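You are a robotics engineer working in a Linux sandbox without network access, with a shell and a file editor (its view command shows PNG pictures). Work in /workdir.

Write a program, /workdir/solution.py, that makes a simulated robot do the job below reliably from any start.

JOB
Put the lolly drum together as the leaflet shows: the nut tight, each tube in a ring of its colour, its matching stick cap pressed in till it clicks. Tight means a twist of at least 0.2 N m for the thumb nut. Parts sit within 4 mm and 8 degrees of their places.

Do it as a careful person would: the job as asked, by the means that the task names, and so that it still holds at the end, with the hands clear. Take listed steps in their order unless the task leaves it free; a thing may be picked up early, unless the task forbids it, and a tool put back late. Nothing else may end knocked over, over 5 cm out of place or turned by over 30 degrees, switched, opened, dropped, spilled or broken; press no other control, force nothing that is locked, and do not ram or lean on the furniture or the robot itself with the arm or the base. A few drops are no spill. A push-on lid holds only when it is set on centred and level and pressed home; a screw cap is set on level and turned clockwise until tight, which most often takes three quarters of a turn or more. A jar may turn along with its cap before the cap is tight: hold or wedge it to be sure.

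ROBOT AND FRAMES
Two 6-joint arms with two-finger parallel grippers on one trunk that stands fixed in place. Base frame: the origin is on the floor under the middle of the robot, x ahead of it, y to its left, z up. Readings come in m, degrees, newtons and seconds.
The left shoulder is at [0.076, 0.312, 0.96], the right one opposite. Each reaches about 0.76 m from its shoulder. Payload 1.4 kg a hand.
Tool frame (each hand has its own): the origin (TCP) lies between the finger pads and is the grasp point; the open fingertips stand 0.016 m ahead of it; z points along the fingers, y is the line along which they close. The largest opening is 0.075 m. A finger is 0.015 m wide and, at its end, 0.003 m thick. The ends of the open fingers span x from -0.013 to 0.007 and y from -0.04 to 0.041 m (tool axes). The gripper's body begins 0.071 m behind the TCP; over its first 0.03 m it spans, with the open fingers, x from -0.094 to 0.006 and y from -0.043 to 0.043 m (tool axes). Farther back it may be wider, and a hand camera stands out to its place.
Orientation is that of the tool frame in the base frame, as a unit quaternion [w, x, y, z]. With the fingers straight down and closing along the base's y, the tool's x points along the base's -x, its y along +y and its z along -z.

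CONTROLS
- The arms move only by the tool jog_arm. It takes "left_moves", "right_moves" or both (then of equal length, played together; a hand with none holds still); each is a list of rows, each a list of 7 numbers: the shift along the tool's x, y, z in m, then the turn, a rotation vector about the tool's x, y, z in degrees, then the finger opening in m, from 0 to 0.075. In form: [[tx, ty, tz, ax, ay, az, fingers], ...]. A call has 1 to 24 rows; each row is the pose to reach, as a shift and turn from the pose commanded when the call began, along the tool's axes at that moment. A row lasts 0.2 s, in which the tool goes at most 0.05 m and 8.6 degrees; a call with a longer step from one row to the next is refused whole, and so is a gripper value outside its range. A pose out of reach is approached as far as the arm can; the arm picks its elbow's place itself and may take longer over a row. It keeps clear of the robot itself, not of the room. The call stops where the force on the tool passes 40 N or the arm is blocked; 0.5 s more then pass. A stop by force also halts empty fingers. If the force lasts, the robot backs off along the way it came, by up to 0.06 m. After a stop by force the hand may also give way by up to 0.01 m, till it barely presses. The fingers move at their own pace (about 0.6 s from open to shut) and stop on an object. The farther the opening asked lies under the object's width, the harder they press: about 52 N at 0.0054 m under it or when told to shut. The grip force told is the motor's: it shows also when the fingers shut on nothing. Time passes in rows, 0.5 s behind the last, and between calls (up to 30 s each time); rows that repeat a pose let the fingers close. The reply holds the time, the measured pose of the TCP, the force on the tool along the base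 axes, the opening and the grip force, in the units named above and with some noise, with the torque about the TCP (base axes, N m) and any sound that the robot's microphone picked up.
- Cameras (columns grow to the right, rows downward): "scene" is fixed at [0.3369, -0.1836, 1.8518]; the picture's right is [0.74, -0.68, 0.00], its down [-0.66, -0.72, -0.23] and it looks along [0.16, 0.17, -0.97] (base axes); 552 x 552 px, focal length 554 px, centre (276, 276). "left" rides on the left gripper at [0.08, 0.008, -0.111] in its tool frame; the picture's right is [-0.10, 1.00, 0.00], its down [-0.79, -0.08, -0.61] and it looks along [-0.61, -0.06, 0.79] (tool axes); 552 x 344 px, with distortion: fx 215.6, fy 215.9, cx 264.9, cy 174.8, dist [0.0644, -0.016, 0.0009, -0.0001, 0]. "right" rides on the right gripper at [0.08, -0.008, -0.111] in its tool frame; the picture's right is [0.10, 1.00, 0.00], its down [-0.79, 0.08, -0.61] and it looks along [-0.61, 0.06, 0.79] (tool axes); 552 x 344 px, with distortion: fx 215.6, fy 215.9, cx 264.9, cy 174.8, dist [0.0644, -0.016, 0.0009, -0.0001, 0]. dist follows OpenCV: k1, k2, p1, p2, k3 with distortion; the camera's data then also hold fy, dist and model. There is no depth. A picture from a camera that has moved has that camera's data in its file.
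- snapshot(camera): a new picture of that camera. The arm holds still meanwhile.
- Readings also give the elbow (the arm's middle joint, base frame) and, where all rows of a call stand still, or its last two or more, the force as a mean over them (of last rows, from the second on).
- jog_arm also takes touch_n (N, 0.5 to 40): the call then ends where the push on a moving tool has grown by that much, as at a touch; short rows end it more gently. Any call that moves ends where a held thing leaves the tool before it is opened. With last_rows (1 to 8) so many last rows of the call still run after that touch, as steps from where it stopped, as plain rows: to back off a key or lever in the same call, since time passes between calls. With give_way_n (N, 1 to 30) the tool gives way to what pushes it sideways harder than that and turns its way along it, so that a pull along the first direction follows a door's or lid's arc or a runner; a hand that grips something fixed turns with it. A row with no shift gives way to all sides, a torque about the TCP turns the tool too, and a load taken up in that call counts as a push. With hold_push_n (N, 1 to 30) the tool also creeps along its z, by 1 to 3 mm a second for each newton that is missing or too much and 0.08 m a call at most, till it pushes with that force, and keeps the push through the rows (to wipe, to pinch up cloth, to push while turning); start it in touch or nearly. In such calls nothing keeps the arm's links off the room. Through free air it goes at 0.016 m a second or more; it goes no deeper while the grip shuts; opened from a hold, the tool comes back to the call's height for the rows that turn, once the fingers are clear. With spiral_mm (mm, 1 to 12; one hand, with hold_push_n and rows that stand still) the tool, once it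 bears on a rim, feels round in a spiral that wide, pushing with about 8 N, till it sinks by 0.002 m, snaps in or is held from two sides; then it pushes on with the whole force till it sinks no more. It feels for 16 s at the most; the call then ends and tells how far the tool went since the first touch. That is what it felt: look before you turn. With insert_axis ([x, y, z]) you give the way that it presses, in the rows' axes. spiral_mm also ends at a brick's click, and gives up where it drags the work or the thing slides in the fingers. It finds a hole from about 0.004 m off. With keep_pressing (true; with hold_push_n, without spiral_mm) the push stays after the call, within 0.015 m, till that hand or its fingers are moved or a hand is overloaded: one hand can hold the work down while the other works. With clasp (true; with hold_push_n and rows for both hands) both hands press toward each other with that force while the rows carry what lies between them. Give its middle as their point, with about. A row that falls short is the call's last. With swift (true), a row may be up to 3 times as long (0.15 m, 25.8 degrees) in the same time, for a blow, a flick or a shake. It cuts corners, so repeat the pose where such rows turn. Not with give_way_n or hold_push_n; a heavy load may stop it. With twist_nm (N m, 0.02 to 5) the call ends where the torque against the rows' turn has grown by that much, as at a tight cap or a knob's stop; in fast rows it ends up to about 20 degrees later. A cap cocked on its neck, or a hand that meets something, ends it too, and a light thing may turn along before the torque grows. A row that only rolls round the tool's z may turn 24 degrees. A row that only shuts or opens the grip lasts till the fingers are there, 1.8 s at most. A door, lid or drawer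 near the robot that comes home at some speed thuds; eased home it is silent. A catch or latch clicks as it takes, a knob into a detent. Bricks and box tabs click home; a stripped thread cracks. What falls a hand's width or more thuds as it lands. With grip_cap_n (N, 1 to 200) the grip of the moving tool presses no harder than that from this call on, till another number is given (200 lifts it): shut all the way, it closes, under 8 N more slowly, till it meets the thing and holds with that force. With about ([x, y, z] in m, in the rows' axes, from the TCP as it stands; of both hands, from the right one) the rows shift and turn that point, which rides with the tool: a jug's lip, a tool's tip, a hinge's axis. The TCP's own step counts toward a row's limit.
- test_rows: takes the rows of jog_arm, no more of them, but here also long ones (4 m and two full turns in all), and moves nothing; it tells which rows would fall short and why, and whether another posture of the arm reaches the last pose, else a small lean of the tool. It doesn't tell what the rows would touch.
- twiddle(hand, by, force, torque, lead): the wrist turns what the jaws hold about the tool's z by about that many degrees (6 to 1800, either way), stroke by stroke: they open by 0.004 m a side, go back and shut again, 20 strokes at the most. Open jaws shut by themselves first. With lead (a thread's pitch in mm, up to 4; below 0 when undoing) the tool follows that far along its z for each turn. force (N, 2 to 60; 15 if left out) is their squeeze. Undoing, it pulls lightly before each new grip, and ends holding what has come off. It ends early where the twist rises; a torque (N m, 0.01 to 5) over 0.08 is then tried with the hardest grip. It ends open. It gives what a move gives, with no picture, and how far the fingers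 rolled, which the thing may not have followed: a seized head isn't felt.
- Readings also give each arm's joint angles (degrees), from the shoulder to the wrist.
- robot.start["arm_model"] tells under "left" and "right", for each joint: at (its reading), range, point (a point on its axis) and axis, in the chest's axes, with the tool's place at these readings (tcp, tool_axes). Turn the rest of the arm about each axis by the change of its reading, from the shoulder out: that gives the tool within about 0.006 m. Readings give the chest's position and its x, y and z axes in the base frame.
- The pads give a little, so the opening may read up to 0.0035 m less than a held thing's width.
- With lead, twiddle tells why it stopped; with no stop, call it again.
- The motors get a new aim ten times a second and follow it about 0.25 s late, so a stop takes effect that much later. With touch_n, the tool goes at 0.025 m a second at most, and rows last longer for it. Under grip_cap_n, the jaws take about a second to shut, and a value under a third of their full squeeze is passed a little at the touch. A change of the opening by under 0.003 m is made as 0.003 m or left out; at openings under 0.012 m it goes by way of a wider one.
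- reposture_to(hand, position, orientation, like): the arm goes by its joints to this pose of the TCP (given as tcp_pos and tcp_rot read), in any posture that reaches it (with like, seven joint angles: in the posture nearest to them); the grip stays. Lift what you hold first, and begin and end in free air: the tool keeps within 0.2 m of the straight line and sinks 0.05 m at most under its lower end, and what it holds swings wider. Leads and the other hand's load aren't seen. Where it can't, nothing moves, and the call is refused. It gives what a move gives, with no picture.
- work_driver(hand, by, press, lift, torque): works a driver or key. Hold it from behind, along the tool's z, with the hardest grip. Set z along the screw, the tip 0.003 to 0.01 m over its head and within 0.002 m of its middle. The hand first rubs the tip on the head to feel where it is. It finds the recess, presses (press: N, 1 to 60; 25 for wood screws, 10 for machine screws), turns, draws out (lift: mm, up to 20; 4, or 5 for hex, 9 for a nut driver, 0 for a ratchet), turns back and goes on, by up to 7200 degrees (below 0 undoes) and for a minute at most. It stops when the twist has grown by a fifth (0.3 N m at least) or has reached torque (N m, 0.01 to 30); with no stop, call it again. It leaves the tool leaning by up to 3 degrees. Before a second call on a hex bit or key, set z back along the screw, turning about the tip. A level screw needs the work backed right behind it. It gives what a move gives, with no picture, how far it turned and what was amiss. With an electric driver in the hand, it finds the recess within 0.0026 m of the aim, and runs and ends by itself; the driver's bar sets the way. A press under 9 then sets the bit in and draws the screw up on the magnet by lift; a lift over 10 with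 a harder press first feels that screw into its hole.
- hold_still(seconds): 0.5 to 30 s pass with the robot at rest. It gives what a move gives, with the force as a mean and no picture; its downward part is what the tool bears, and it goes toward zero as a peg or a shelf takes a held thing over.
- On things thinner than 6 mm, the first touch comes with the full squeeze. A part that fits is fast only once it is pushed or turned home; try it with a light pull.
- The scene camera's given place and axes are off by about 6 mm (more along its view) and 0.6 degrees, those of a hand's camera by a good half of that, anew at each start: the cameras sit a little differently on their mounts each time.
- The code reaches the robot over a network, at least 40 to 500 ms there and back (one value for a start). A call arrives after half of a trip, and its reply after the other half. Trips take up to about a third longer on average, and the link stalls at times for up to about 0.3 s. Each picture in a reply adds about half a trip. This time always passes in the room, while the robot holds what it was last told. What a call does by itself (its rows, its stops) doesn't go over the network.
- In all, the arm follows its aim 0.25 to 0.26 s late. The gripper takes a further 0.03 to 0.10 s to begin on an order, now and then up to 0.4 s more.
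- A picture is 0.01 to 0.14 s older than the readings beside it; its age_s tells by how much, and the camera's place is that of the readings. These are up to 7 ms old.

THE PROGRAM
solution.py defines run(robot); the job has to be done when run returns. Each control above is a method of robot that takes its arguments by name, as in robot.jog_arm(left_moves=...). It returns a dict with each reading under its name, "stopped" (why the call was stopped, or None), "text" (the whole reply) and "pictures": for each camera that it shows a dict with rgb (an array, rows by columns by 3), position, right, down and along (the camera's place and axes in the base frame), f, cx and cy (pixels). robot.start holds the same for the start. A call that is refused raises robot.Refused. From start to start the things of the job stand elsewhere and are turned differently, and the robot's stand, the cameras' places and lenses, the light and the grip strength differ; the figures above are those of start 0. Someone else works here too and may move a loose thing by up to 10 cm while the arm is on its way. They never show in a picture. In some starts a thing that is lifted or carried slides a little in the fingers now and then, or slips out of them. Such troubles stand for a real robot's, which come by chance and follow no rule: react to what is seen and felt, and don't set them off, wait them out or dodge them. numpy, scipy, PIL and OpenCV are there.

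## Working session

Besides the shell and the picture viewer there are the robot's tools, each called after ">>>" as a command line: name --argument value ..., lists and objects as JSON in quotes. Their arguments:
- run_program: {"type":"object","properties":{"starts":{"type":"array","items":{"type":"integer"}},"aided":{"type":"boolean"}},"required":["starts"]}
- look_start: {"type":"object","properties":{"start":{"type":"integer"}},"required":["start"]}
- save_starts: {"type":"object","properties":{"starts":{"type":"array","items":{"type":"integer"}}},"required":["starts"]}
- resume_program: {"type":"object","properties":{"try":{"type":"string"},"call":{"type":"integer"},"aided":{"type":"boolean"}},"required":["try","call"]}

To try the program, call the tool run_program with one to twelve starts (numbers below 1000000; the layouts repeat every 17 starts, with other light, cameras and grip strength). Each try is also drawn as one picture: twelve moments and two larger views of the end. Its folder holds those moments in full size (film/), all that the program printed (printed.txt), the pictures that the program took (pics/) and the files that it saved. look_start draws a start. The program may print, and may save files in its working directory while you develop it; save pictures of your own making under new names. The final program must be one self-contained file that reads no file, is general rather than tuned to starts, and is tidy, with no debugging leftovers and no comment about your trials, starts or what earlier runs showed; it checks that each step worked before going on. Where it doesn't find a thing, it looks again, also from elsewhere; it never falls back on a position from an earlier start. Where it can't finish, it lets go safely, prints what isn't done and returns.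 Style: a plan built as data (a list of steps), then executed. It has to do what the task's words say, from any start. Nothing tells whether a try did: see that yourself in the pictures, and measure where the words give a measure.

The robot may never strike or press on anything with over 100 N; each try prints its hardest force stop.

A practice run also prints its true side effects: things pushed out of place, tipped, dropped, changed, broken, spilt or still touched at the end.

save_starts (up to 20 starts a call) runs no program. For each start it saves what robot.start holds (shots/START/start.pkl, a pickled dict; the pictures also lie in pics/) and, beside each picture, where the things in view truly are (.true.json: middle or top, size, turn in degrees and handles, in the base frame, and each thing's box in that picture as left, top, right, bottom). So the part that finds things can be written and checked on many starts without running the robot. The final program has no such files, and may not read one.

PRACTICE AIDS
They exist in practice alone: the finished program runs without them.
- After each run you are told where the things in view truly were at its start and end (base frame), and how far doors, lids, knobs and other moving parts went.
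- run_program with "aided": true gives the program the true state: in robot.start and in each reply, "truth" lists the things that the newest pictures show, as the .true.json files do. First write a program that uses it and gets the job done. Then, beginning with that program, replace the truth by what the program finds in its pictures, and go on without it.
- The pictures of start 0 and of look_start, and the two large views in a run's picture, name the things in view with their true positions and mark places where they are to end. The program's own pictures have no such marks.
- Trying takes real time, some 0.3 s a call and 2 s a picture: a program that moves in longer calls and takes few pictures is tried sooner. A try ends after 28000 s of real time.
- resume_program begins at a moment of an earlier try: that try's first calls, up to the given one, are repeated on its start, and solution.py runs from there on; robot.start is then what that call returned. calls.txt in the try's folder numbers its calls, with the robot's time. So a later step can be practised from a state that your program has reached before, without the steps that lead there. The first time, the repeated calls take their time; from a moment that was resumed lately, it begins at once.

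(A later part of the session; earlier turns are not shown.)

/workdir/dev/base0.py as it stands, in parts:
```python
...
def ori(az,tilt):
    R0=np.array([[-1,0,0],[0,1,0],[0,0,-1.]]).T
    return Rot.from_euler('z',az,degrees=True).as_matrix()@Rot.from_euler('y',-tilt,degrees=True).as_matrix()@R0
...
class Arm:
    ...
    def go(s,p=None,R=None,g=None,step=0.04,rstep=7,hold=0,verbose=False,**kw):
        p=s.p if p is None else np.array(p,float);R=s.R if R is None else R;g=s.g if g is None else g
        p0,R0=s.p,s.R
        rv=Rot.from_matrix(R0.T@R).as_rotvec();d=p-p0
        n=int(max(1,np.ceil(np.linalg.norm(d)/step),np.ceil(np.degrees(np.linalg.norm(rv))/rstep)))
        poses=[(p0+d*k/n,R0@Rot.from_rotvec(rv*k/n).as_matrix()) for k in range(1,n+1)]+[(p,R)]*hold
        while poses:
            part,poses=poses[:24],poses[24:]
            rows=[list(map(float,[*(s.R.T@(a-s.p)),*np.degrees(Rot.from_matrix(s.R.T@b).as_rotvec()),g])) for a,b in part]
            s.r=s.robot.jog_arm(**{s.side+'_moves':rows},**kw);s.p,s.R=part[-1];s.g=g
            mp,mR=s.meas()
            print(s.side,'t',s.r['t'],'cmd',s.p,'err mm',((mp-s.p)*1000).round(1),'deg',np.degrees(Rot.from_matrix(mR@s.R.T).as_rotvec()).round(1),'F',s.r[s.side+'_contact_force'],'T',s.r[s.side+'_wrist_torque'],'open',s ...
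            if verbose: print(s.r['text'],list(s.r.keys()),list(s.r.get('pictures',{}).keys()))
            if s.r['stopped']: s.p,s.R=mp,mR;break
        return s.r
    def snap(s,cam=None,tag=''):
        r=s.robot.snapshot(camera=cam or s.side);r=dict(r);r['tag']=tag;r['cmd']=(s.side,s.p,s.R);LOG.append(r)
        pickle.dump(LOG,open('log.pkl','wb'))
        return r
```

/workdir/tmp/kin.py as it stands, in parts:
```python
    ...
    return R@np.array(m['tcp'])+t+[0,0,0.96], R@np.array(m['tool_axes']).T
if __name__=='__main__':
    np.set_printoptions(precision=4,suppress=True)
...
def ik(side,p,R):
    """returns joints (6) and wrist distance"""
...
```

>>> run_program --starts '[0]' --aided true

```text
start 0: the program ran to its end; ended at 23 s after 26 calls; force stops 0; side effects: none; picture: runs/003_start0/film.png
truly, at the start (base frame, m): lolly drum middle [0.617, 0.057, 0.787], turned -85.0 degrees; drum plate middle [0.658, 0.321, 0.734], turned -99.0 degrees; red lolly tube middle [0.501, -0.102, 0.774], turned -83.0 degrees; green lolly tube middle [0.438, -0.11, 0.774], turned -83.0 degrees; orange lolly tube middle [0.509, -0.166, 0.774], turned -83.0 degrees; red lolly tube middle [0.452, -0.237, 0.774], turned -83.0 degrees; green lolly tube middle [0.516, -0.23, 0.774], turned -83.0 degrees; orange lolly tube middle [0.445, -0.173, 0.774], turned -83.0 degrees; thumb nut middle [0.446, 0.043, 0.728], turned -113.0 degrees; red stick cap middle [0.449, 0.217, 0.771], turned -84.0 degrees; green stick cap middle [0.505, 0.223, 0.771], turned -84.0 degrees; orange stick cap middle [0.438, 0.324, 0.771], turned -84.0 degrees; red stick cap middle [0.499, 0.277, 0.771], turned -84.0 degrees; green stick cap middle [0.443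, 0.271, 0.771], turned -84.0 degrees; orange stick cap middle [0.493, 0.33, 0.771], turned -84.0 degrees; stick holder middle [0.471, 0.274, 0.747], turned -84.0 degrees
truly, at the end (base frame, m): lolly drum middle [0.617, 0.057, 0.787], turned -85.0 degrees; drum plate middle [0.658, 0.321, 0.734], turned -99.0 degrees; red lolly tube middle [0.501, -0.102, 0.774], turned -83.0 degrees; green lolly tube middle [0.438, -0.11, 0.774], turned -83.0 degrees; orange lolly tube middle [0.509, -0.166, 0.774], turned -83.0 degrees; red lolly tube middle [0.452, -0.237, 0.774], turned -83.0 degrees; green lolly tube middle [0.516, -0.23, 0.774], turned -83.0 degrees; orange lolly tube middle [0.445, -0.173, 0.774], turned -83.0 degrees; thumb nut middle [0.446, 0.043, 0.728], turned -113.0 degrees; red stick cap middle [0.449, 0.217, 0.771], turned -84.0 degrees; green stick cap middle [0.505, 0.223, 0.771], turned -84.0 degrees; orange stick cap middle [0.438, 0.324, 0.771], turned -84.0 degrees; red stick cap middle [0.499, 0.277, 0.771], turned -84.0 degrees; green stick cap middle [0.443, 0.271, 0.771], turned -84.0 degrees; orange stick cap middle [0.493, 0.33, 0.771], turned -84.0 degrees; tube holder middle [0.477, -0.17, 0.74], turned -83.0 degrees
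0991, -0.321, 1.2231]
left joints allow a turn about the tool's z of: [120.0, -120.0]
chest position: [0.0001, 0.0001, 0.96]
chest axes: [[1.0, 0.0, 0.0], [0.0, 1.0, 0.0], [0.0, 0.0, 1.0]] ['stopped', 'text', 't', 'left_tcp_pos', 'left_tcp_rot', 'left_contact_force', 'left_wrist_torque', 'left_opening', 'left_grasp_force', 'left_joint angles', 'left_elbow', 'right_tcp_pos', 'right_tcp_rot', 'right_contact_force', 'right_wrist_torque', 'right_opening', 'right_grasp_force', 'right_joint angles', 'right_elbow', "left joints allow a turn about the tool's z of", 'chest position', 'chest axes', 'truth', 'pictures'] []
taken dict_keys(['stopped', 'text', 'taken', 'truth', 'pictures', 'tag', 'cmd'])
left t 3.3 cmd [0.44 0.27 0.85] err mm [2.1 1.5 7.4] deg [-0.3 -0.8  0. ] F [-3.3, 0.7, 1.3] T [-0.04, 0.04, -0.02] open 0.075 None
left t 4.5 cmd [0.44 0.27 0.93] err mm [-1.5  0.8 -8. ] deg [-0.2  1.3  0. ] F [-1.4, 0.8, -2.9] T [-0.03, -0.04, -0.03] open 0.075 None
left t 6.1 cmd [0.62 0.32 0.9 ] err mm [-4.1 -1.7  2.9] deg [0.3 0.3 0.3] F [-9.9, -0.3, -1.0] T [0.04, 0.07, 0.04] open 0.075 None
left t 8.2 cmd [0.56 0.07 0.93] err mm [-0.7  1.8  2.9] deg [-0.3 -0.4 -0. ] F [-11.4, 6.7, -3.5] T [-0.02, -0.04, -0.03] open 0.075 None
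left t 9.5 cmd [0.6  0.06 0.88] err mm [-1.1 -2.4 10.3] deg [-0.3 -0.6  0. ] F [-5.9, 1.4, 1.0] T [0.0, -0.01, 0.08] open 0.075 None
right t 11.9 cmd [ 0.42 -0.2   0.95] err mm [-4.7 -3.3  1.8] deg [-0.2  0.3 -0.3] F [-6.8, -1.5, -3.9] T [-0.02, 0.03, 0.03] open 0.075 None
left t 13.3 cmd [0.56 0.07 0.95] err mm [ 0.4  2.6 -3.6] deg [ 0.1  0.2 -0.2] F [-9.7, 4.9, -4.5] T [-0.06, -0.05, -0.03] open 0.075 None
left t 14.9 cmd [0.44 0.1  0.93] err mm [10.7 -3.2  6.5] deg [-1.8 -2.8  0.6] F [3.6, -1.0, 1.3] T [-0.09, -0.19, 0.05] open 0.075 None
left t 16.3 cmd [0.44 0.04 0.79] err mm [-1.   3.   4.7] deg [-0.2  0.2 -0.1] F [-3.2, 1.4, -0.4] T [0.01, 0.07, -0.02] open 0.075 None
left t 17.9 cmd [0.44 0.1  0.93] err mm [  4.6  -5.4 -10.1] deg [-0.6 -0.4 -0. ] F [-4.5, 1.6, -3.2] T [-0.19, -0.23, 0.06] open 0.075 None
left t 19.9 cmd [0.35 0.35 0.98] err mm [ 3.3 -1.1 -3.6] deg [ 0.1  0.2 -0. ] F [6.3, 0.1, 1.6] T [-0.03, -0.05, 0.02] open 0.075 None
right t 21.4 cmd [ 0.47 -0.17  0.87] err mm [-2.   0.7  2.3] deg [ 0.5 -0.3  0.2] F [-9.7, -2.4, -1.3] T [0.04, -0.06, 0.04] open 0.075 None
right t 23.2 cmd [ 0.42 -0.17  0.87] err mm [ 0.4 -0.8 -1.6] deg [-0.1  0.6  0.1] F [6.5, 2.4, 0.5] T [-0.06, 0.08, 0.03] open 0.075 None
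every row is in reach
```

```bash
cd /workdir; ls runs/003_start0 runs/003_start0/pics; head -c 4500 runs/003_start0/printed.txt | tail -c 2300; head -5 runs/003_start0/calls.txt | cut -c1-200; cat > tmp/mont.py <<'EOF'
import sys,cv2,numpy as np,glob
def mont(ims,cols,out,scale=1):
    h=max(i.shape[0] for i in ims);w=max(i.shape[1] for i in ims)
    rows=(len(ims)+cols-1)//cols
    M=np.zeros((rows*h,cols*w,3),'u1')
    for k,i in enumerate(ims): M[k//cols*h:k//cols*h+i.shape[0],k%cols*w:k%cols*w+i.shape[1]]=i
    if scale!=1: M=cv2.resize(M,None,fx=scale,fy=scale,interpolation=cv2.INTER_CUBIC if scale>1 else cv2.INTER_AREA)
    cv2.imwrite(out,M)
if __name__=='__main__':
    ims=[]
    for f in sys.argv[3:]:
        i=cv2.imread(f);cv2.putText(i,f.split('/')[-1][:-4],(4,14),0,0.5,(0,255,255),1);ims.append(i)
    mont(ims,int(sys.argv[1]),'/workdir/tmp/a.png',float(sys.argv[2]))
EOF
python3 tmp/mont.py 3 1 $(ls runs/003_start0/pics/*.png | grep -v scene | grep -v /000)
```

```text
runs/003_start0:
calls.txt
film
film.png
log.pkl
pics
printed.txt
solution.py

runs/003_start0/pics:
000_left.json
000_left.png
000_right.json
000_right.png
000_scene.json
000_scene.png
002_left.json
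002_left.png
004_left.json
004_left.png
008_left.json
008_left.png
010_left.json
010_left.png
012_left.json
012_left.png
013_scene.json
013_scene.png
015_right.json
015_right.png
020_left.json
020_left.png
021_right.json
021_right.png
026_right.json
026_right.png
028_right.json
028_right.png
 'stick holder', 'centre': [0.471, 0.274, 0.747], 'size': [0.16, 0.104, 0.055], 'yaw': -84.0, 'tilt': 0, 'foot_top_z': [0.72, 0.775]}]
['Refused', 'start']
left t 1.8 cmd [0.4  0.3  0.98] err mm [-1.3  0.2  1.1] deg [-0.2 -0.3  0. ] F [-8.2, 0.4, -2.1] T [0.01, -0.04, -0.07] open 0.075 None
t: 1.8
left_tcp_pos: [0.3987, 0.3002, 0.9811]
left_tcp_rot: [0.003, 0.0, 1.0, -0.002]
left_contact_force: [-8.2, 0.4, -2.1]
left_wrist_torque: [0.01, -0.04, -0.07]
left_opening: 0.075
left_grasp_force: 0.0
left_joint angles: [-0.1, 24.6, 0.0, 74.2, 80.8, 89.8, -0.1]
left_elbow: [0.1899, 0.2999, 1.2]
right_tcp_pos: [0.2763, -0.4434, 1.0025]
right_tcp_rot: [0.002, 0.001, 1.0, -0.004]
right_contact_force: [-0.5, 0.1, 0.6]
right_wrist_torque: [0.02, 0.0, -0.01]
right_opening: 0.075
right_grasp_force: 0.0
right_joint angles: [-28.7, 5.3, 0.0, 93.9, 80.5, 90.3, -28.6]
right_elbow: [0.0991, -0.321, 1.2231]
left joints allow a turn about the tool's z of: [120.0, -120.0]
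chest position: [0.0001, 0.0001, 0.96]
chest axes: [[1.0, 0.0, 0.0], [0.0, 1.0, 0.0], [0.0, 0.0, 1.0]] ['stopped', 'text', 't', 'left_tcp_pos', 'left_tcp_rot', 'left_contact_force', 'left_wrist_torque', 'left_opening', 'left_grasp_force', 'left_joint angles', 'left_elbow', 'right_tcp_pos', 'right_tcp_rot', 'right_contact_force', 'right_wrist_torque', 'right_opening', 'right_grasp_force', 'right_joint angles', 'right_elbow', "left joints allow a turn about the tool's z of", 'chest position', 'chest axes', 'truth', 'pictures'] []
taken dict_keys(['stopped', 'text', 'taken', 'truth', 'pictures', 'tag', 'cmd'])
left t 3.3 cmd [0.44 0.27 0.85] err mm [2.1 1.5 7.4] deg [-0.3 -0.8  0. ] F [-3.3, 0.7, 1.3] T [-0.04, 0.04, -0.02] open 0.075 None
left t 4.5 cmd [0.44 0.27 0.93] err mm [-1.5  0.8 -8. ] deg [-0.2  1.3  0. ] F [-1.4, 0.8, -2.9] T [-0.03, -0.04, -0.03] open 0.075 None
left t 6.1 cmd [0.62 0.32 0.9 ] err mm [-4.1 -1.7  2.9] deg [0.3 0.3 0.3] F [-9.9, -0.3, -1.0] T [0.04, 0.07, 0.04] open 0.075 None
left t 8.2 cmd [0.56 0.07 0.93] err mm [-0.7  1.8  2.9] deg [-0.3 -0.4 -0. ] F [-11.4, 6.7, -3.5] T [-0.02, -0.04, -0.03] open 0.075 None
left t 9.5 cmd [0.6  0.06 0.88] err mm [-1.1 -2.4 10.3] deg [-0.3 -0.6  0. ] F [-5.9, 1.4, 1.0] T [0.0, -0.01, 0.08] open 0.075 None
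right t 11.9 cmd [ 0.42 -0.2   0.95] err mm [-4.7 1 1.8 s jog_arm
2 1.9 s snapshot
3 3.3 s jog_arm
4 3.3 s snapshot
5 4.5 s jog_arm
```

View /workdir/tmp/a.png

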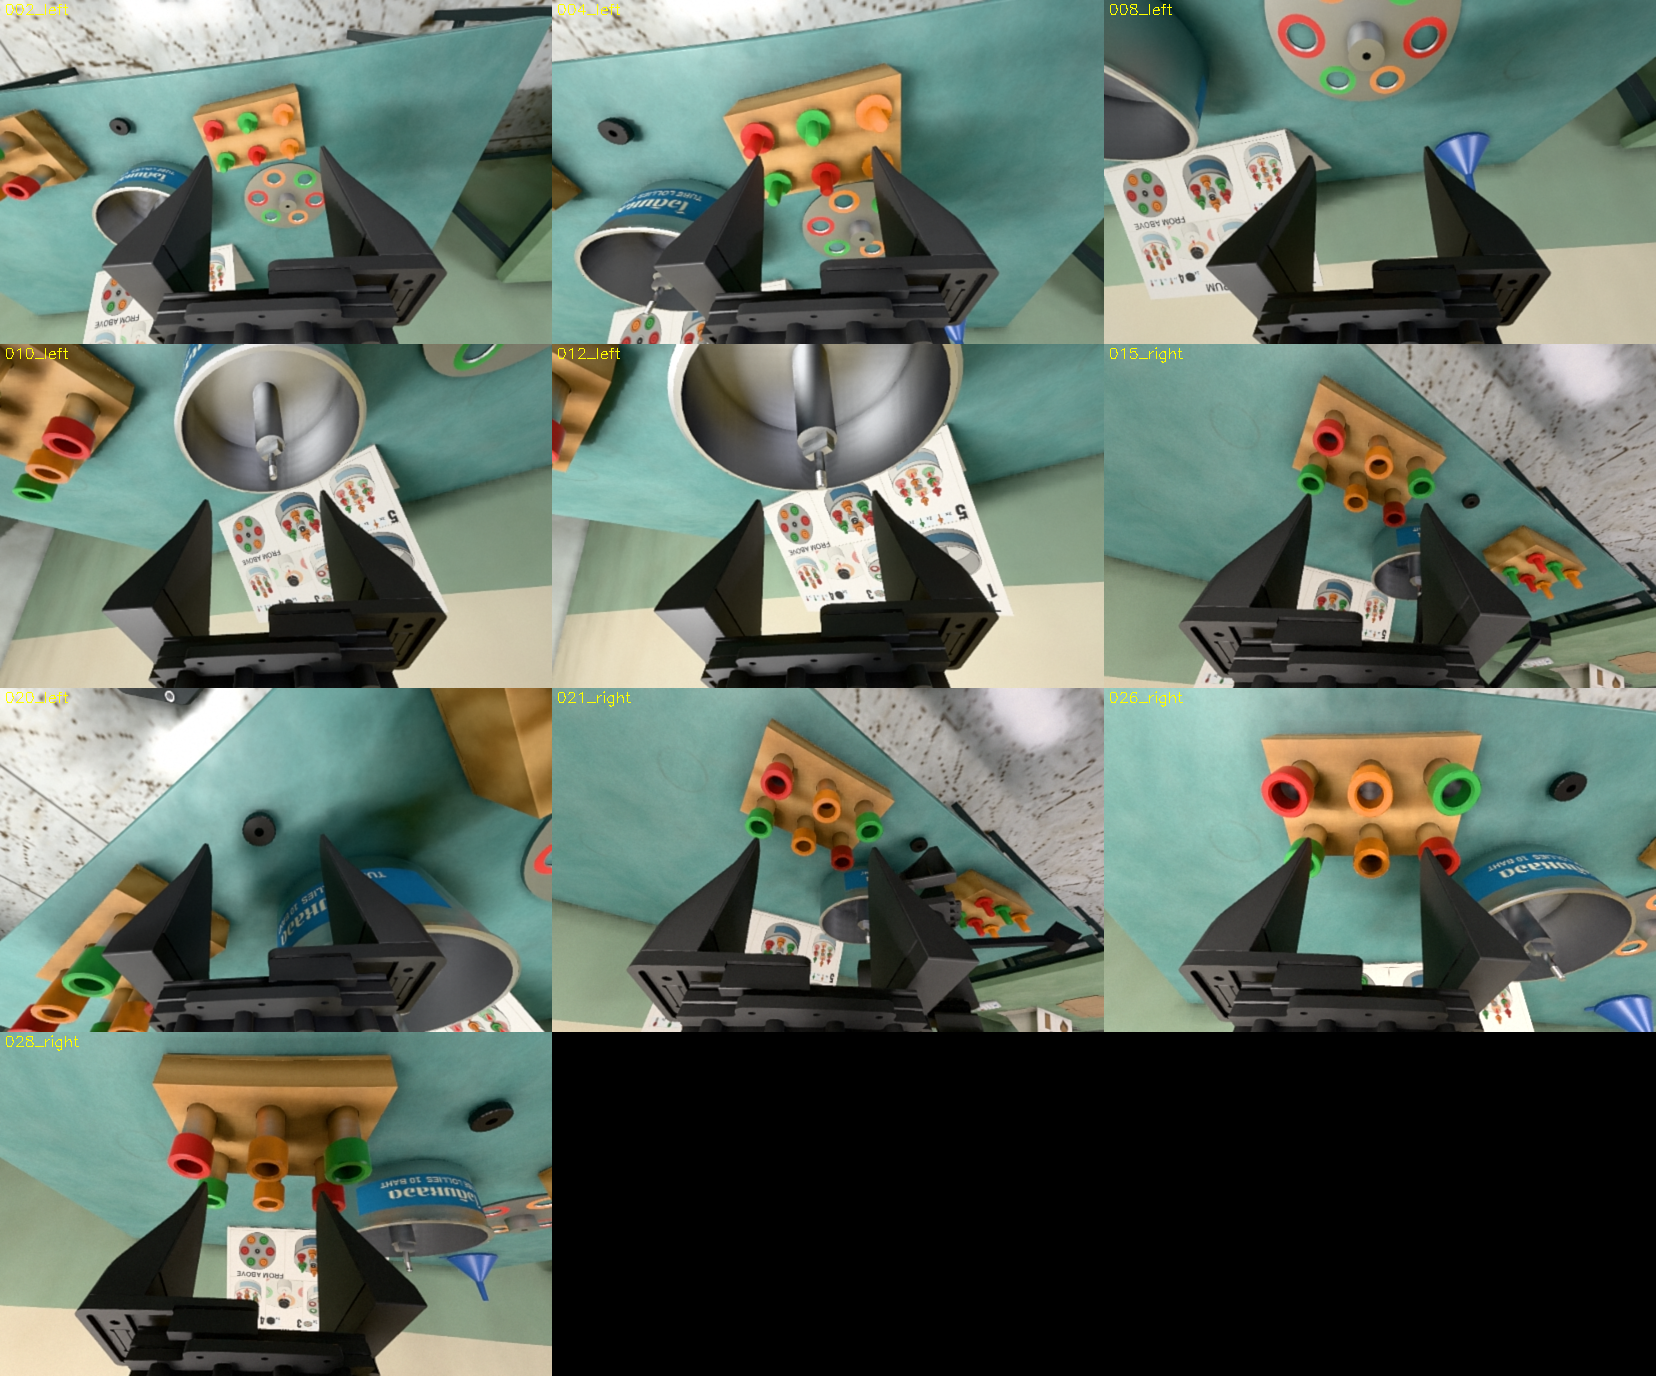

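View /workdir/runs/003_start0/film.png

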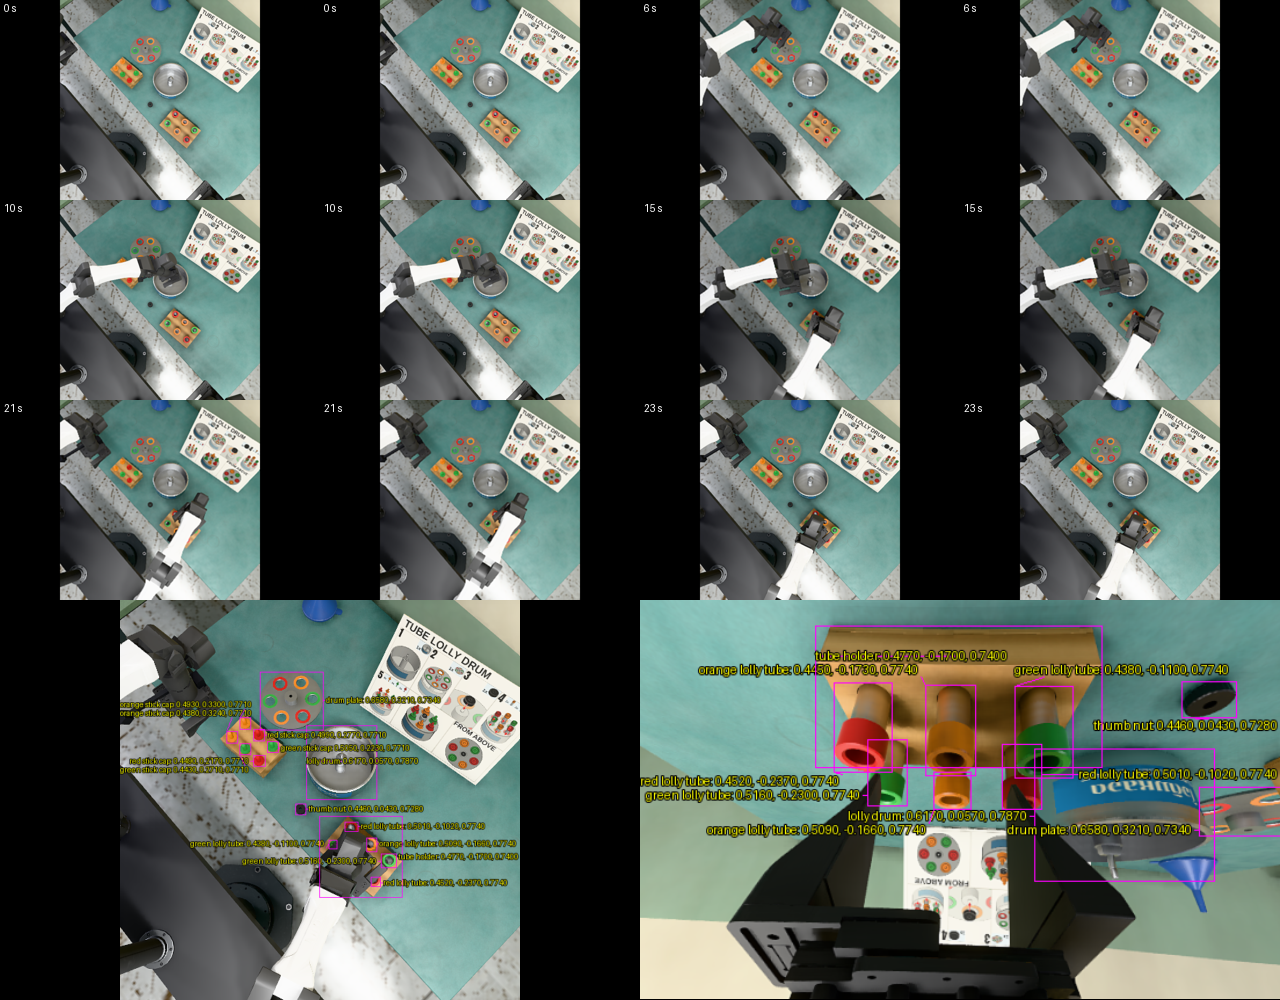

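```bash
cd /workdir; cat > tmp/crop.py <<'EOF'
import sys,cv2
sys.path.insert(0,'/workdir/tmp')
from mont import mont
# args: cols size  file:cx:cy:half ...
ims=[]
S=int(sys.argv[2])
for a in sys.argv[3:]:
    f,x,y,h=a.split(':');x,y,h=int(x),int(y),int(h)
    i=cv2.imread(f);i=cv2.copyMakeBorder(i,h,h,h,h,0)[y:y+2*h,x:x+2*h]
    i=cv2.resize(i,(S,S),interpolation=cv2.INTER_CUBIC)[::-1,::-1].copy() if 'scene' not in f else cv2.resize(i,(S,S),interpolation=cv2.INTER_CUBIC)
    cv2.putText(i,f.split('/')[-1][:-4],(4,14),0,0.5,(0,255,255),1);ims.append(i)
mont(ims,int(sys.argv[1]),'/workdir/tmp/a.png')
EOF
P=runs/003_start0/pics; python3 tmp/crop.py 3 480 $P/012_left.png:266:110:45 $P/010_left.png:270:108:35 $P/026_right.png:435:260:45 $P/028_right.png:268:115:55 $P/004_left.png:262:135:50 $P/008_left.png:262:50:50
```

```text
(no output)
```

View /workdir/tmp/a.png

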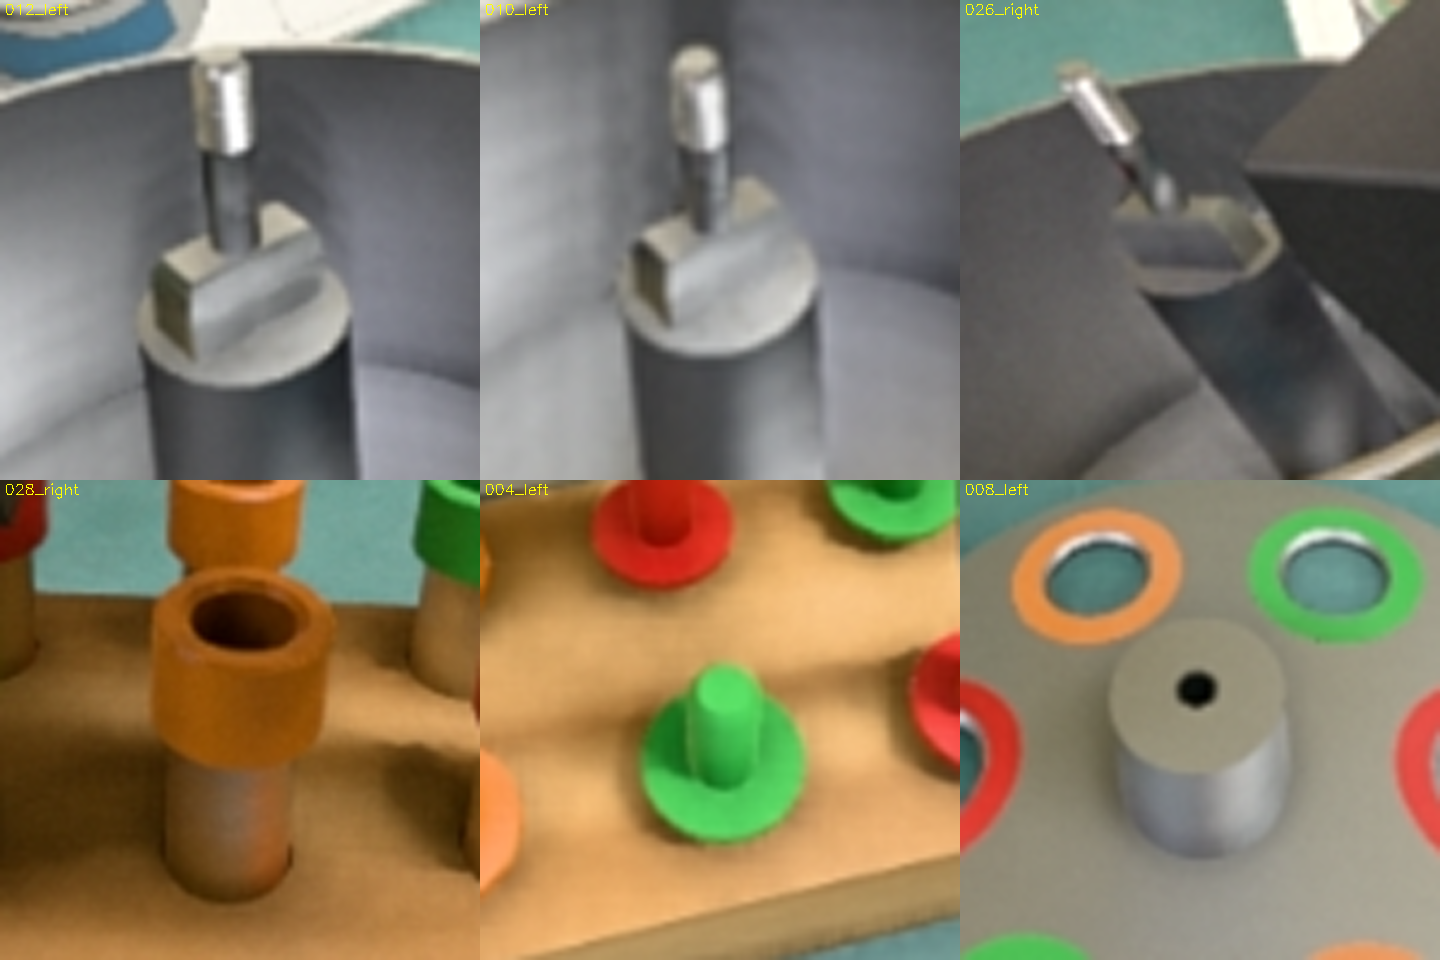

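```bash
cd /workdir
cat > dev/e2.py <<'EOF'
def run(robot):
    import builtins
    out=[];pr=builtins.print
    L=Arm(robot,'left');R=Arm(robot,'right')
    rec=[]
    def go(A,*a,**k):
        r=A.go(*a,**k);rec.append((A.side,A.p.copy(),A.R.copy(),{k:v for k,v in r.items() if k not in('pictures','truth','text')}));pickle.dump(rec,open('rec.pkl','wb'))
    # gripper portrait
    go(L,[0.42,0.10,0.95],ori(0,30));go(R,[0.33,-0.12,0.99],ori(100,50));R.snap()
    go(R,[0.30,-0.02,0.97],ori(95,50));R.snap()
    go(R,[0.30,-0.3,0.99],ori(30,20))
    # stiction
    p=np.array([0.52,0.05,0.92]);O=ori(-30,30)
    go(L,p,O)
    for ax in (2,0,1):
        for s in list(range(2,14,2))+list(range(10,-14,-2))+list(range(-10,2,2)):
            d=np.zeros(3);d[ax]=s*0.001
            go(L,p+d,O)
            if s in(12,-12): L.snap()
    for k in range(3):
        r=robot.hold_still(seconds=2);print(r['left_tcp_pos'],r['left_contact_force'])
    print('x'*3000)
EOF
sed -i "s/            print(s.side,'t'/            if VERB: print(s.side,'t'/; s/^LOG=\[\]/LOG=[];VERB=False/" dev/base0.py; sed -i "s/    print('x'\*3000)//" dev/e2.py
cat dev/base0.py dev/e2.py > solution.py
```

```text
(no output)
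```

>>> run_program --starts '[0]' --aided true

```text
start 0: the program ran to its end; ended at 78 s after 88 calls; force stops 0; side effects: none; picture: runs/004_start0/film.png
truly, at the start (base frame, m): lolly drum middle [0.617, 0.057, 0.787], turned -85.0 degrees; drum plate middle [0.658, 0.321, 0.734], turned -99.0 degrees; red lolly tube middle [0.501, -0.102, 0.774], turned -83.0 degrees; green lolly tube middle [0.438, -0.11, 0.774], turned -83.0 degrees; orange lolly tube middle [0.509, -0.166, 0.774], turned -83.0 degrees; red lolly tube middle [0.452, -0.237, 0.774], turned -83.0 degrees; green lolly tube middle [0.516, -0.23, 0.774], turned -83.0 degrees; orange lolly tube middle [0.445, -0.173, 0.774], turned -83.0 degrees; thumb nut middle [0.446, 0.043, 0.728], turned -113.0 degrees; red stick cap middle [0.449, 0.217, 0.771], turned -84.0 degrees; green stick cap middle [0.505, 0.223, 0.771], turned -84.0 degrees; orange stick cap middle [0.438, 0.324, 0.771], turned -84.0 degrees; red stick cap middle [0.499, 0.277, 0.771], turned -84.0 degrees; green stick cap middle [0.443, 0.271, 0.771], turned -84.0 degrees; orange stick cap middle [0.493, 0.33, 0.771], turned -84.0 degrees; stick holder middle [0.471, 0.274, 0.747], turned -84.0 degrees
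truly, at the end (base frame, m): lolly drum middle [0.617, 0.057, 0.787], turned -85.0 degrees; drum plate middle [0.658, 0.321, 0.734], turned -99.0 degrees; red lolly tube middle [0.501, -0.102, 0.774], turned -83.0 degrees; green lolly tube middle [0.438, -0.11, 0.774], turned -83.0 degrees; orange lolly tube middle [0.509, -0.166, 0.774], turned -83.0 degrees; red lolly tube middle [0.452, -0.237, 0.774], turned -83.0 degrees; green lolly tube middle [0.516, -0.23, 0.774], turned -83.0 degrees; orange lolly tube middle [0.445, -0.173, 0.774], turned -83.0 degrees; thumb nut middle [0.446, 0.043, 0.728], turned -113.0 degrees; red stick cap middle [0.449, 0.217, 0.771], turned -84.0 degrees; green stick cap middle [0.505, 0.223, 0.771], turned -84.0 degrees; orange stick cap middle [0.438, 0.324, 0.771], turned -84.0 degrees; red stick cap middle [0.499, 0.277, 0.771], turned -84.0 degrees; green stick cap middle [0.443, 0.271, 0.771], turned -84.0 degrees; orange stick cap middle [0.493, 0.33, 0.771], turned -84.0 degrees; stick holder middle [0.471, 0.274, 0.747], turned -84.0 degrees
[0.5183, 0.048, 0.9148] [5.1, -3.9, 0.7]
[0.5183, 0.0482, 0.9148] [4.5, -3.2, 0.7]
[0.5183, 0.048, 0.9144] [4.0, -2.1, 1.8]
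```

```bash
cd /workdir; cat > tmp/r2.py <<'EOF'
import sys; sys.path.insert(0,'/workdir/tmp')
from kin import *
np.set_printoptions(precision=1,suppress=True,linewidth=200)
rec=pickle.load(open('runs/004_start0/rec.pkl','rb'))
for s,p,R,r in rec[4:54]:
    q=r[s+'_tcp_rot'];Rm=Rot.from_quat([*q[1:],q[0]]).as_matrix();pm=np.array(r[s+'_tcp_pos'])
    qc,_=ik(s,p,R);qm,_=ik(s,pm,Rm)
    print((p-[.52,.05,.92])*1e3,(pm-[.52,.05,.92])*1e3,'dq',np.round(qm-qc,2).tolist(),r[s+'_contact_force'])
EOF
python3 tmp/r2.py;  python3 tmp/mont.py 2 1.5 $(ls runs/004_start0/pics/*right.png | grep -v /000)
```

```text
[0. 0. 0.] [-1.1 -0.9  3.6] dq [-0.23, -1.05, 1.2, -0.96, 0.38, -0.44] [-7.7, 4.8, -2.2]
[0. 0. 2.] [-1.  -0.8  5.9] dq [-0.23, -0.78, 0.59, -0.38, 0.4, -0.32] [-7.5, 2.8, -1.7]
[0. 0. 4.] [-1.3 -0.4  7. ] dq [-0.2, -0.89, 0.99, -0.65, 0.39, -0.3] [-6.4, 2.7, -1.8]
[0. 0. 6.] [-1.1 -0.7  8.4] dq [-0.23, -0.8, 0.97, -0.73, 0.4, -0.32] [-6.3, 2.5, -2.1]
[0. 0. 8.] [-0.2 -1.  11.1] dq [-0.22, -0.67, 0.64, -0.64, 0.45, -0.41] [-5.7, 2.9, -0.9]
[ 0.  0. 10.] [-1.2 -0.3 12. ] dq [-0.18, -0.73, 0.9, -0.59, 0.36, -0.31] [-3.8, 0.8, -1.6]
[ 0.  0. 12.] [-0.8 -0.5 14.6] dq [-0.19, -0.76, 0.86, -0.66, 0.38, -0.29] [-1.9, -0.6, -1.2]
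[ 0.  0. 10.] [-0.7 -0.6 14.3] dq [-0.19, -0.72, 0.41, -0.25, 0.38, -0.29] [-3.8, 1.2, -1.0]
[0. 0. 8.] [-0.6 -0.6 14.2] dq [-0.19, -0.71, -0.05, 0.19, 0.38, -0.28] [-1.1, 0.2, 0.0]
[0. 0. 6.] [ 0.3 -0.9 14. ] dq [-0.15, -0.73, -0.34, 0.27, 0.3, -0.27] [-0.3, 0.1, 1.5]
[0. 0. 4.] [ 0.2 -0.8 11.7] dq [-0.17, -0.63, -0.49, 0.45, 0.4, -0.26] [-1.0, -1.3, 1.8]
[0. 0. 2.] [-0.4 -0.5  8.8] dq [-0.16, -0.7, -0.2, 0.34, 0.37, -0.27] [-0.3, -2.2, 2.0]
[0. 0. 0.] [ 0.6 -1.1  8.1] dq [-0.15, -0.66, -0.48, 0.34, 0.31, -0.27] [3.6, -2.4, 1.8]
[ 0.  0. -2.] [ 0.7 -1.   6.7] dq [-0.13, -0.66, -0.6, 0.47, 0.3, -0.26] [1.1, -0.4, 1.7]
[ 0.  0. -4.] [ 0.3 -1.   4.1] dq [-0.19, -0.62, -0.58, 0.54, 0.41, -0.28] [0.3, -1.3, 2.1]
[ 0.  0. -6.] [ 0.3 -1.   1.8] dq [-0.16, -0.78, -0.21, 0.18, 0.34, -0.38] [2.5, -2.3, 1.8]
[ 0.  0. -8.] [ 0.3 -0.8 -0.1] dq [-0.17, -0.68, -0.45, 0.45, 0.42, -0.37] [0.9, -1.0, 2.2]
[  0.   0. -10.] [ 0.5 -0.8 -1.6] dq [-0.12, -0.79, -0.33, 0.31, 0.32, -0.35] [0.1, -1.9, 1.2]
[  0.   0. -12.] [ 0.4 -0.6 -2.9] dq [-0.11, -0.86, -0.37, 0.42, 0.31, -0.34] [0.3, -0.7, 2.1]
[  0.   0. -10.] [-0.1 -0.9 -3.8] dq [-0.15, -0.64, -0.15, 0.2, 0.25, -0.28] [-0.2, 0.1, -0.4]
[ 0.  0. -8.] [ 0.3 -0.5 -3.8] dq [-0.12, -0.53, 0.11, -0.14, 0.35, -0.23] [-1.6, 0.5, 0.6]
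[ 0.  0. -6.] [-0.6 -0.1 -4.2] dq [-0.12, -0.6, 0.73, -0.55, 0.33, -0.27] [-3.2, 1.4, -1.7]
[ 0.  0. -4.] [-0.9 -0.5 -2.8] dq [-0.17, -0.5, 0.66, -0.48, 0.33, -0.32] [-8.8, 4.6, -2.3]
[ 0.  0. -2.] [-0.7  0.3 -1.9] dq [-0.08, -0.54, 0.98, -0.75, 0.28, -0.23] [-4.6, 2.1, -1.5]
[0. 0. 0.] [-0.5  0.4  0.8] dq [-0.06, -0.52, 0.78, -0.58, 0.27, -0.21] [-1.0, -1.2, -0.4]
[2. 0. 0.] [ 1.1 -0.6  3.6] dq [-0.21, -0.91, 0.92, -0.69, 0.45, -0.41] [-6.2, 3.3, -1.6]
[4. 0. 0.] [ 2.7 -1.   3.4] dq [-0.28, -0.96, 1.06, -0.78, 0.48, -0.46] [-7.3, 3.2, -2.1]
[6. 0. 0.] [ 4.6 -0.4  2.9] dq [-0.21, -0.94, 1.11, -0.73, 0.39, -0.3] [-7.0, 2.9, -1.3]
[8. 0. 0.] [ 6.7 -1.2  3.4] dq [-0.28, -0.82, 0.8, -0.54, 0.43, -0.37] [-9.7, 5.8, -3.2]
[10.  0.  0.] [ 8.5 -1.5  3.6] dq [-0.32, -0.84, 0.79, -0.52, 0.45, -0.41] [-10.2, 5.1, -3.7]
[12.  0.  0.] [10.7 -0.7  3.3] dq [-0.23, -0.9, 0.98, -0.64, 0.4, -0.32] [-11.3, 5.1, -3.1]
[10.  0.  0.] [10.7 -0.8  3.7] dq [-0.14, -0.51, 0.25, -0.42, 0.41, -0.35] [-3.6, 0.5, -0.3]
[8. 0. 0.] [ 8.9 -0.2  1. ] dq [-0.07, 0.04, -0.24, 0.01, 0.36, -0.2] [2.1, -2.8, 1.0]
[6. 0. 0.] [ 6.9  0.5 -2.4] dq [0.0, 0.52, -0.44, 0.22, 0.33, -0.17] [4.1, -2.9, 1.5]
[4. 0. 0.] [ 3.7  1.6 -8.8] dq [0.07, 0.98, 0.02, 0.05, 0.24, -0.07] [6.3, -3.7, 0.0]
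[2. 0. 0.] [ 2.1  1.7 -7.5] dq [0.09, 0.89, -0.09, 0.1, 0.25, -0.01] [4.5, -2.0, -0.5]
[0. 0. 0.] [ 0.3  2.  -6.8] dq [0.13, 0.9, -0.25, 0.27, 0.2, 0.13] [9.8, -5.2, 0.7]
[-2.  0.  0.] [-1.5  2.6 -6.9] dq [0.21, 0.87, -0.17, 0.22, 0.16, 0.2] [6.3, -2.9, 0.8]
[-4.  0.  0.] [-3.2  2.8 -6.7] dq [0.3, 0.99, -0.45, 0.45, -0.02, 0.24] [6.3, -3.5, 0.6]
[-6.  0.  0.] [-4.9  3.1 -6.6] dq [0.34, 0.9, -0.27, 0.26, 0.01, 0.17] [6.5, -2.3, 1.0]
[-8.  0.  0.] [-7.3  3.4 -6.4] dq [0.35, 0.76, -0.09, 0.21, 0.01, 0.18] [5.2, -2.6, 1.5]
[-10.   0.   0.] [-9.1  3.3 -5.8] dq [0.39, 0.79, -0.25, 0.33, -0.15, 0.3] [5.2, -3.5, 1.0]
[-12.   0.   0.] [-11.3   3.2  -7. ] dq [0.38, 0.89, -0.17, 0.26, -0.17, 0.28] [6.0, -2.3, 0.2]
[-10.   0.   0.] [-11.3   3.3  -7.2] dq [0.28, 0.43, 0.62, -0.08, -0.12, 0.19] [3.5, -2.2, -1.3]
[-8.  0.  0.] [-10.8   3.3  -6.7] dq [0.18, -0.03, 1.3, -0.41, -0.04, 0.11] [-2.5, 3.1, -2.2]
[-6.  0.  0.] [-7.3  1.7 -1.6] dq [0.11, -0.49, 1.18, -0.69, -0.03, -0.02] [-3.3, 3.1, -1.3]
[-4.  0.  0.] [-4.6  1.1  2.6] dq [0.08, -0.84, 0.97, -0.63, 0.0, -0.12] [-5.2, 2.7, -1.8]
[-2.  0.  0.] [-2.7  0.7  3.2] dq [0.03, -0.94, 1.03, -0.7, 0.06, -0.16] [-6.1, 2.9, -2.4]
[0. 0. 0.] [-0.8  0.2  3.8] dq [-0.04, -1.03, 1.09, -0.78, 0.12, -0.21] [-6.0, 2.5, -2.8]
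[0. 2. 0.] [-0.5  0.7  3.7] dq [-0.18, -0.76, 0.67, -0.62, 0.19, -0.34] [-4.0, 1.3, 0.0]
```

View /workdir/tmp/a.png

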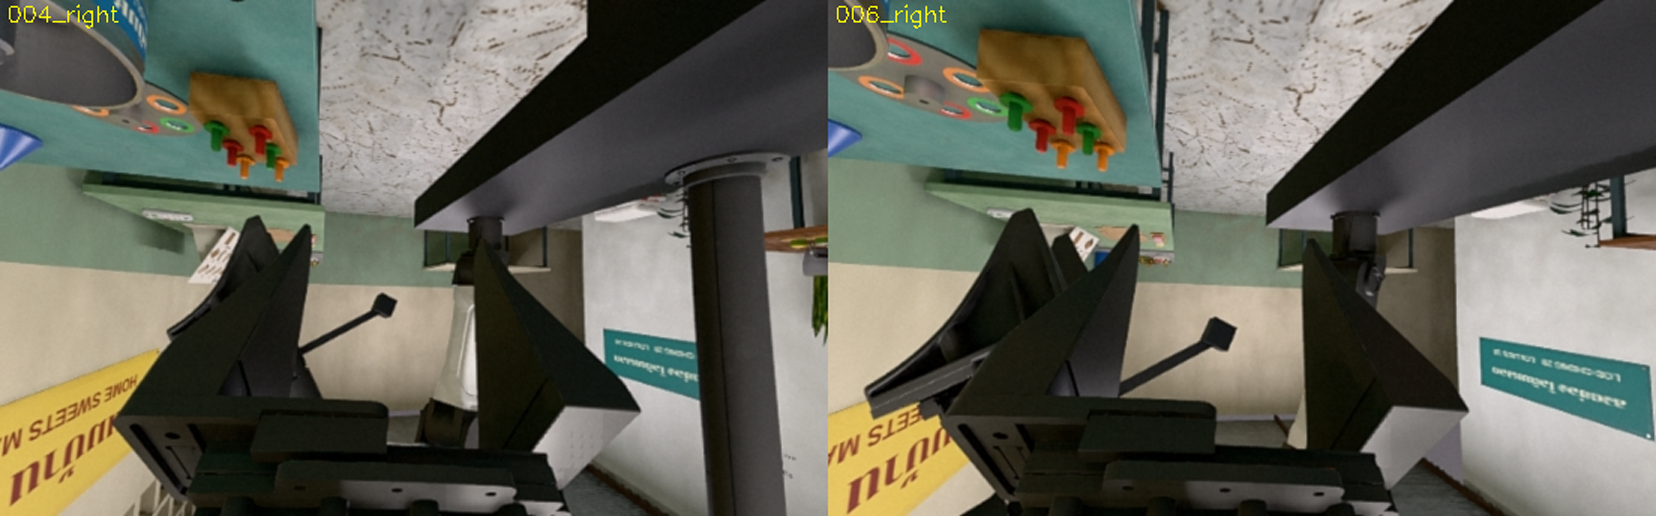

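```bash
cd /workdir
python3 - <<'EOF'
s=open('/workdir/dev/base0.py').read()
s=s.replace("r['cmd']=(s.side,s.p,s.R);","r['cmd']=(s.side,s.p,s.R);r['read']={k:v for k,v in s.r.items() if k not in('pictures','truth','text')};")
open('/workdir/dev/base0.py','w').write(s)
EOF
cat > dev/e3.py <<'EOF'
def run(robot):
    L=Arm(robot,'left');R=Arm(robot,'right')
    T=robot.start['truth']
    g=lambda n:np.mean([x['centre'] for x in T if n in x['name']],0)
    pl,dr,tu,ca,nu=g('plate'),g('lolly drum'),g('lolly tube'),g('stick cap'),g('nut')
    def at(A,c,z,az,t,back=0,side=0):
        h=np.array([np.cos(np.radians(az)),np.sin(np.radians(az))]);n=np.array([-h[1],h[0]])
        A.go([*(c[:2]-back*h+side*n),z],ori(az,t),hold=1);A.snap()
    L.go([0.35,0.33,0.98],ori(0,10))
    at(L,ca,0.89,0,10);at(L,ca,0.86,0,30);at(L,ca,0.86,-35,30);at(L,ca,0.85,30,35);at(L,ca,0.86,-60,20)
    L.go([0.5,0.33,0.92],ori(0,20))
    at(L,pl,0.86,0,20,0.10);at(L,pl,0.84,0,35,0.03);at(L,pl,0.83,-40,38,0.02);at(L,pl,0.79,-45,40,0.01);at(L,pl,0.84,-40,38,0.02);at(L,pl,0.84,35,38,0.03)
    L.go([0.55,0.25,0.93],ori(-20,30))
    at(L,dr,0.92,-25,25,0.08);at(L,dr,0.89,-25,38,0.02);at(L,dr,0.89,-55,42,0.03);at(L,dr,0.89,10,42,0.03)
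    L.go([0.45,0.08,0.93],ori(-30,20))
    at(L,nu,0.79,-30,30);at(L,nu,0.76,-30,35)
    L.go([0.42,0.08,0.93],ori(-30,20))
    L.go([0.35,0.35,0.98],ori(0,0))
    R.go([0.4,-0.25,0.97],ori(10,10))
    at(R,tu,0.90,10,15,0.02);at(R,tu,0.86,10,32);at(R,tu,0.86,45,32);at(R,tu,0.86,-25,32);at(R,tu,0.85,20,45)
    R.go([0.48,-0.1,0.93],ori(30,30))
    at(R,dr,0.90,35,35,0.08);at(R,dr,0.88,35,50,0.04);at(R,dr,0.88,65,50,0.06)
    R.go([0.4,-0.25,0.97],ori(10,10))
    for o in (0.075,0.05,0.032,0.012,0):
        R.go(g=o,hold=4);R.snap()
EOF
cat dev/base0.py dev/e3.py > solution.py
```

```text
(no output)
```

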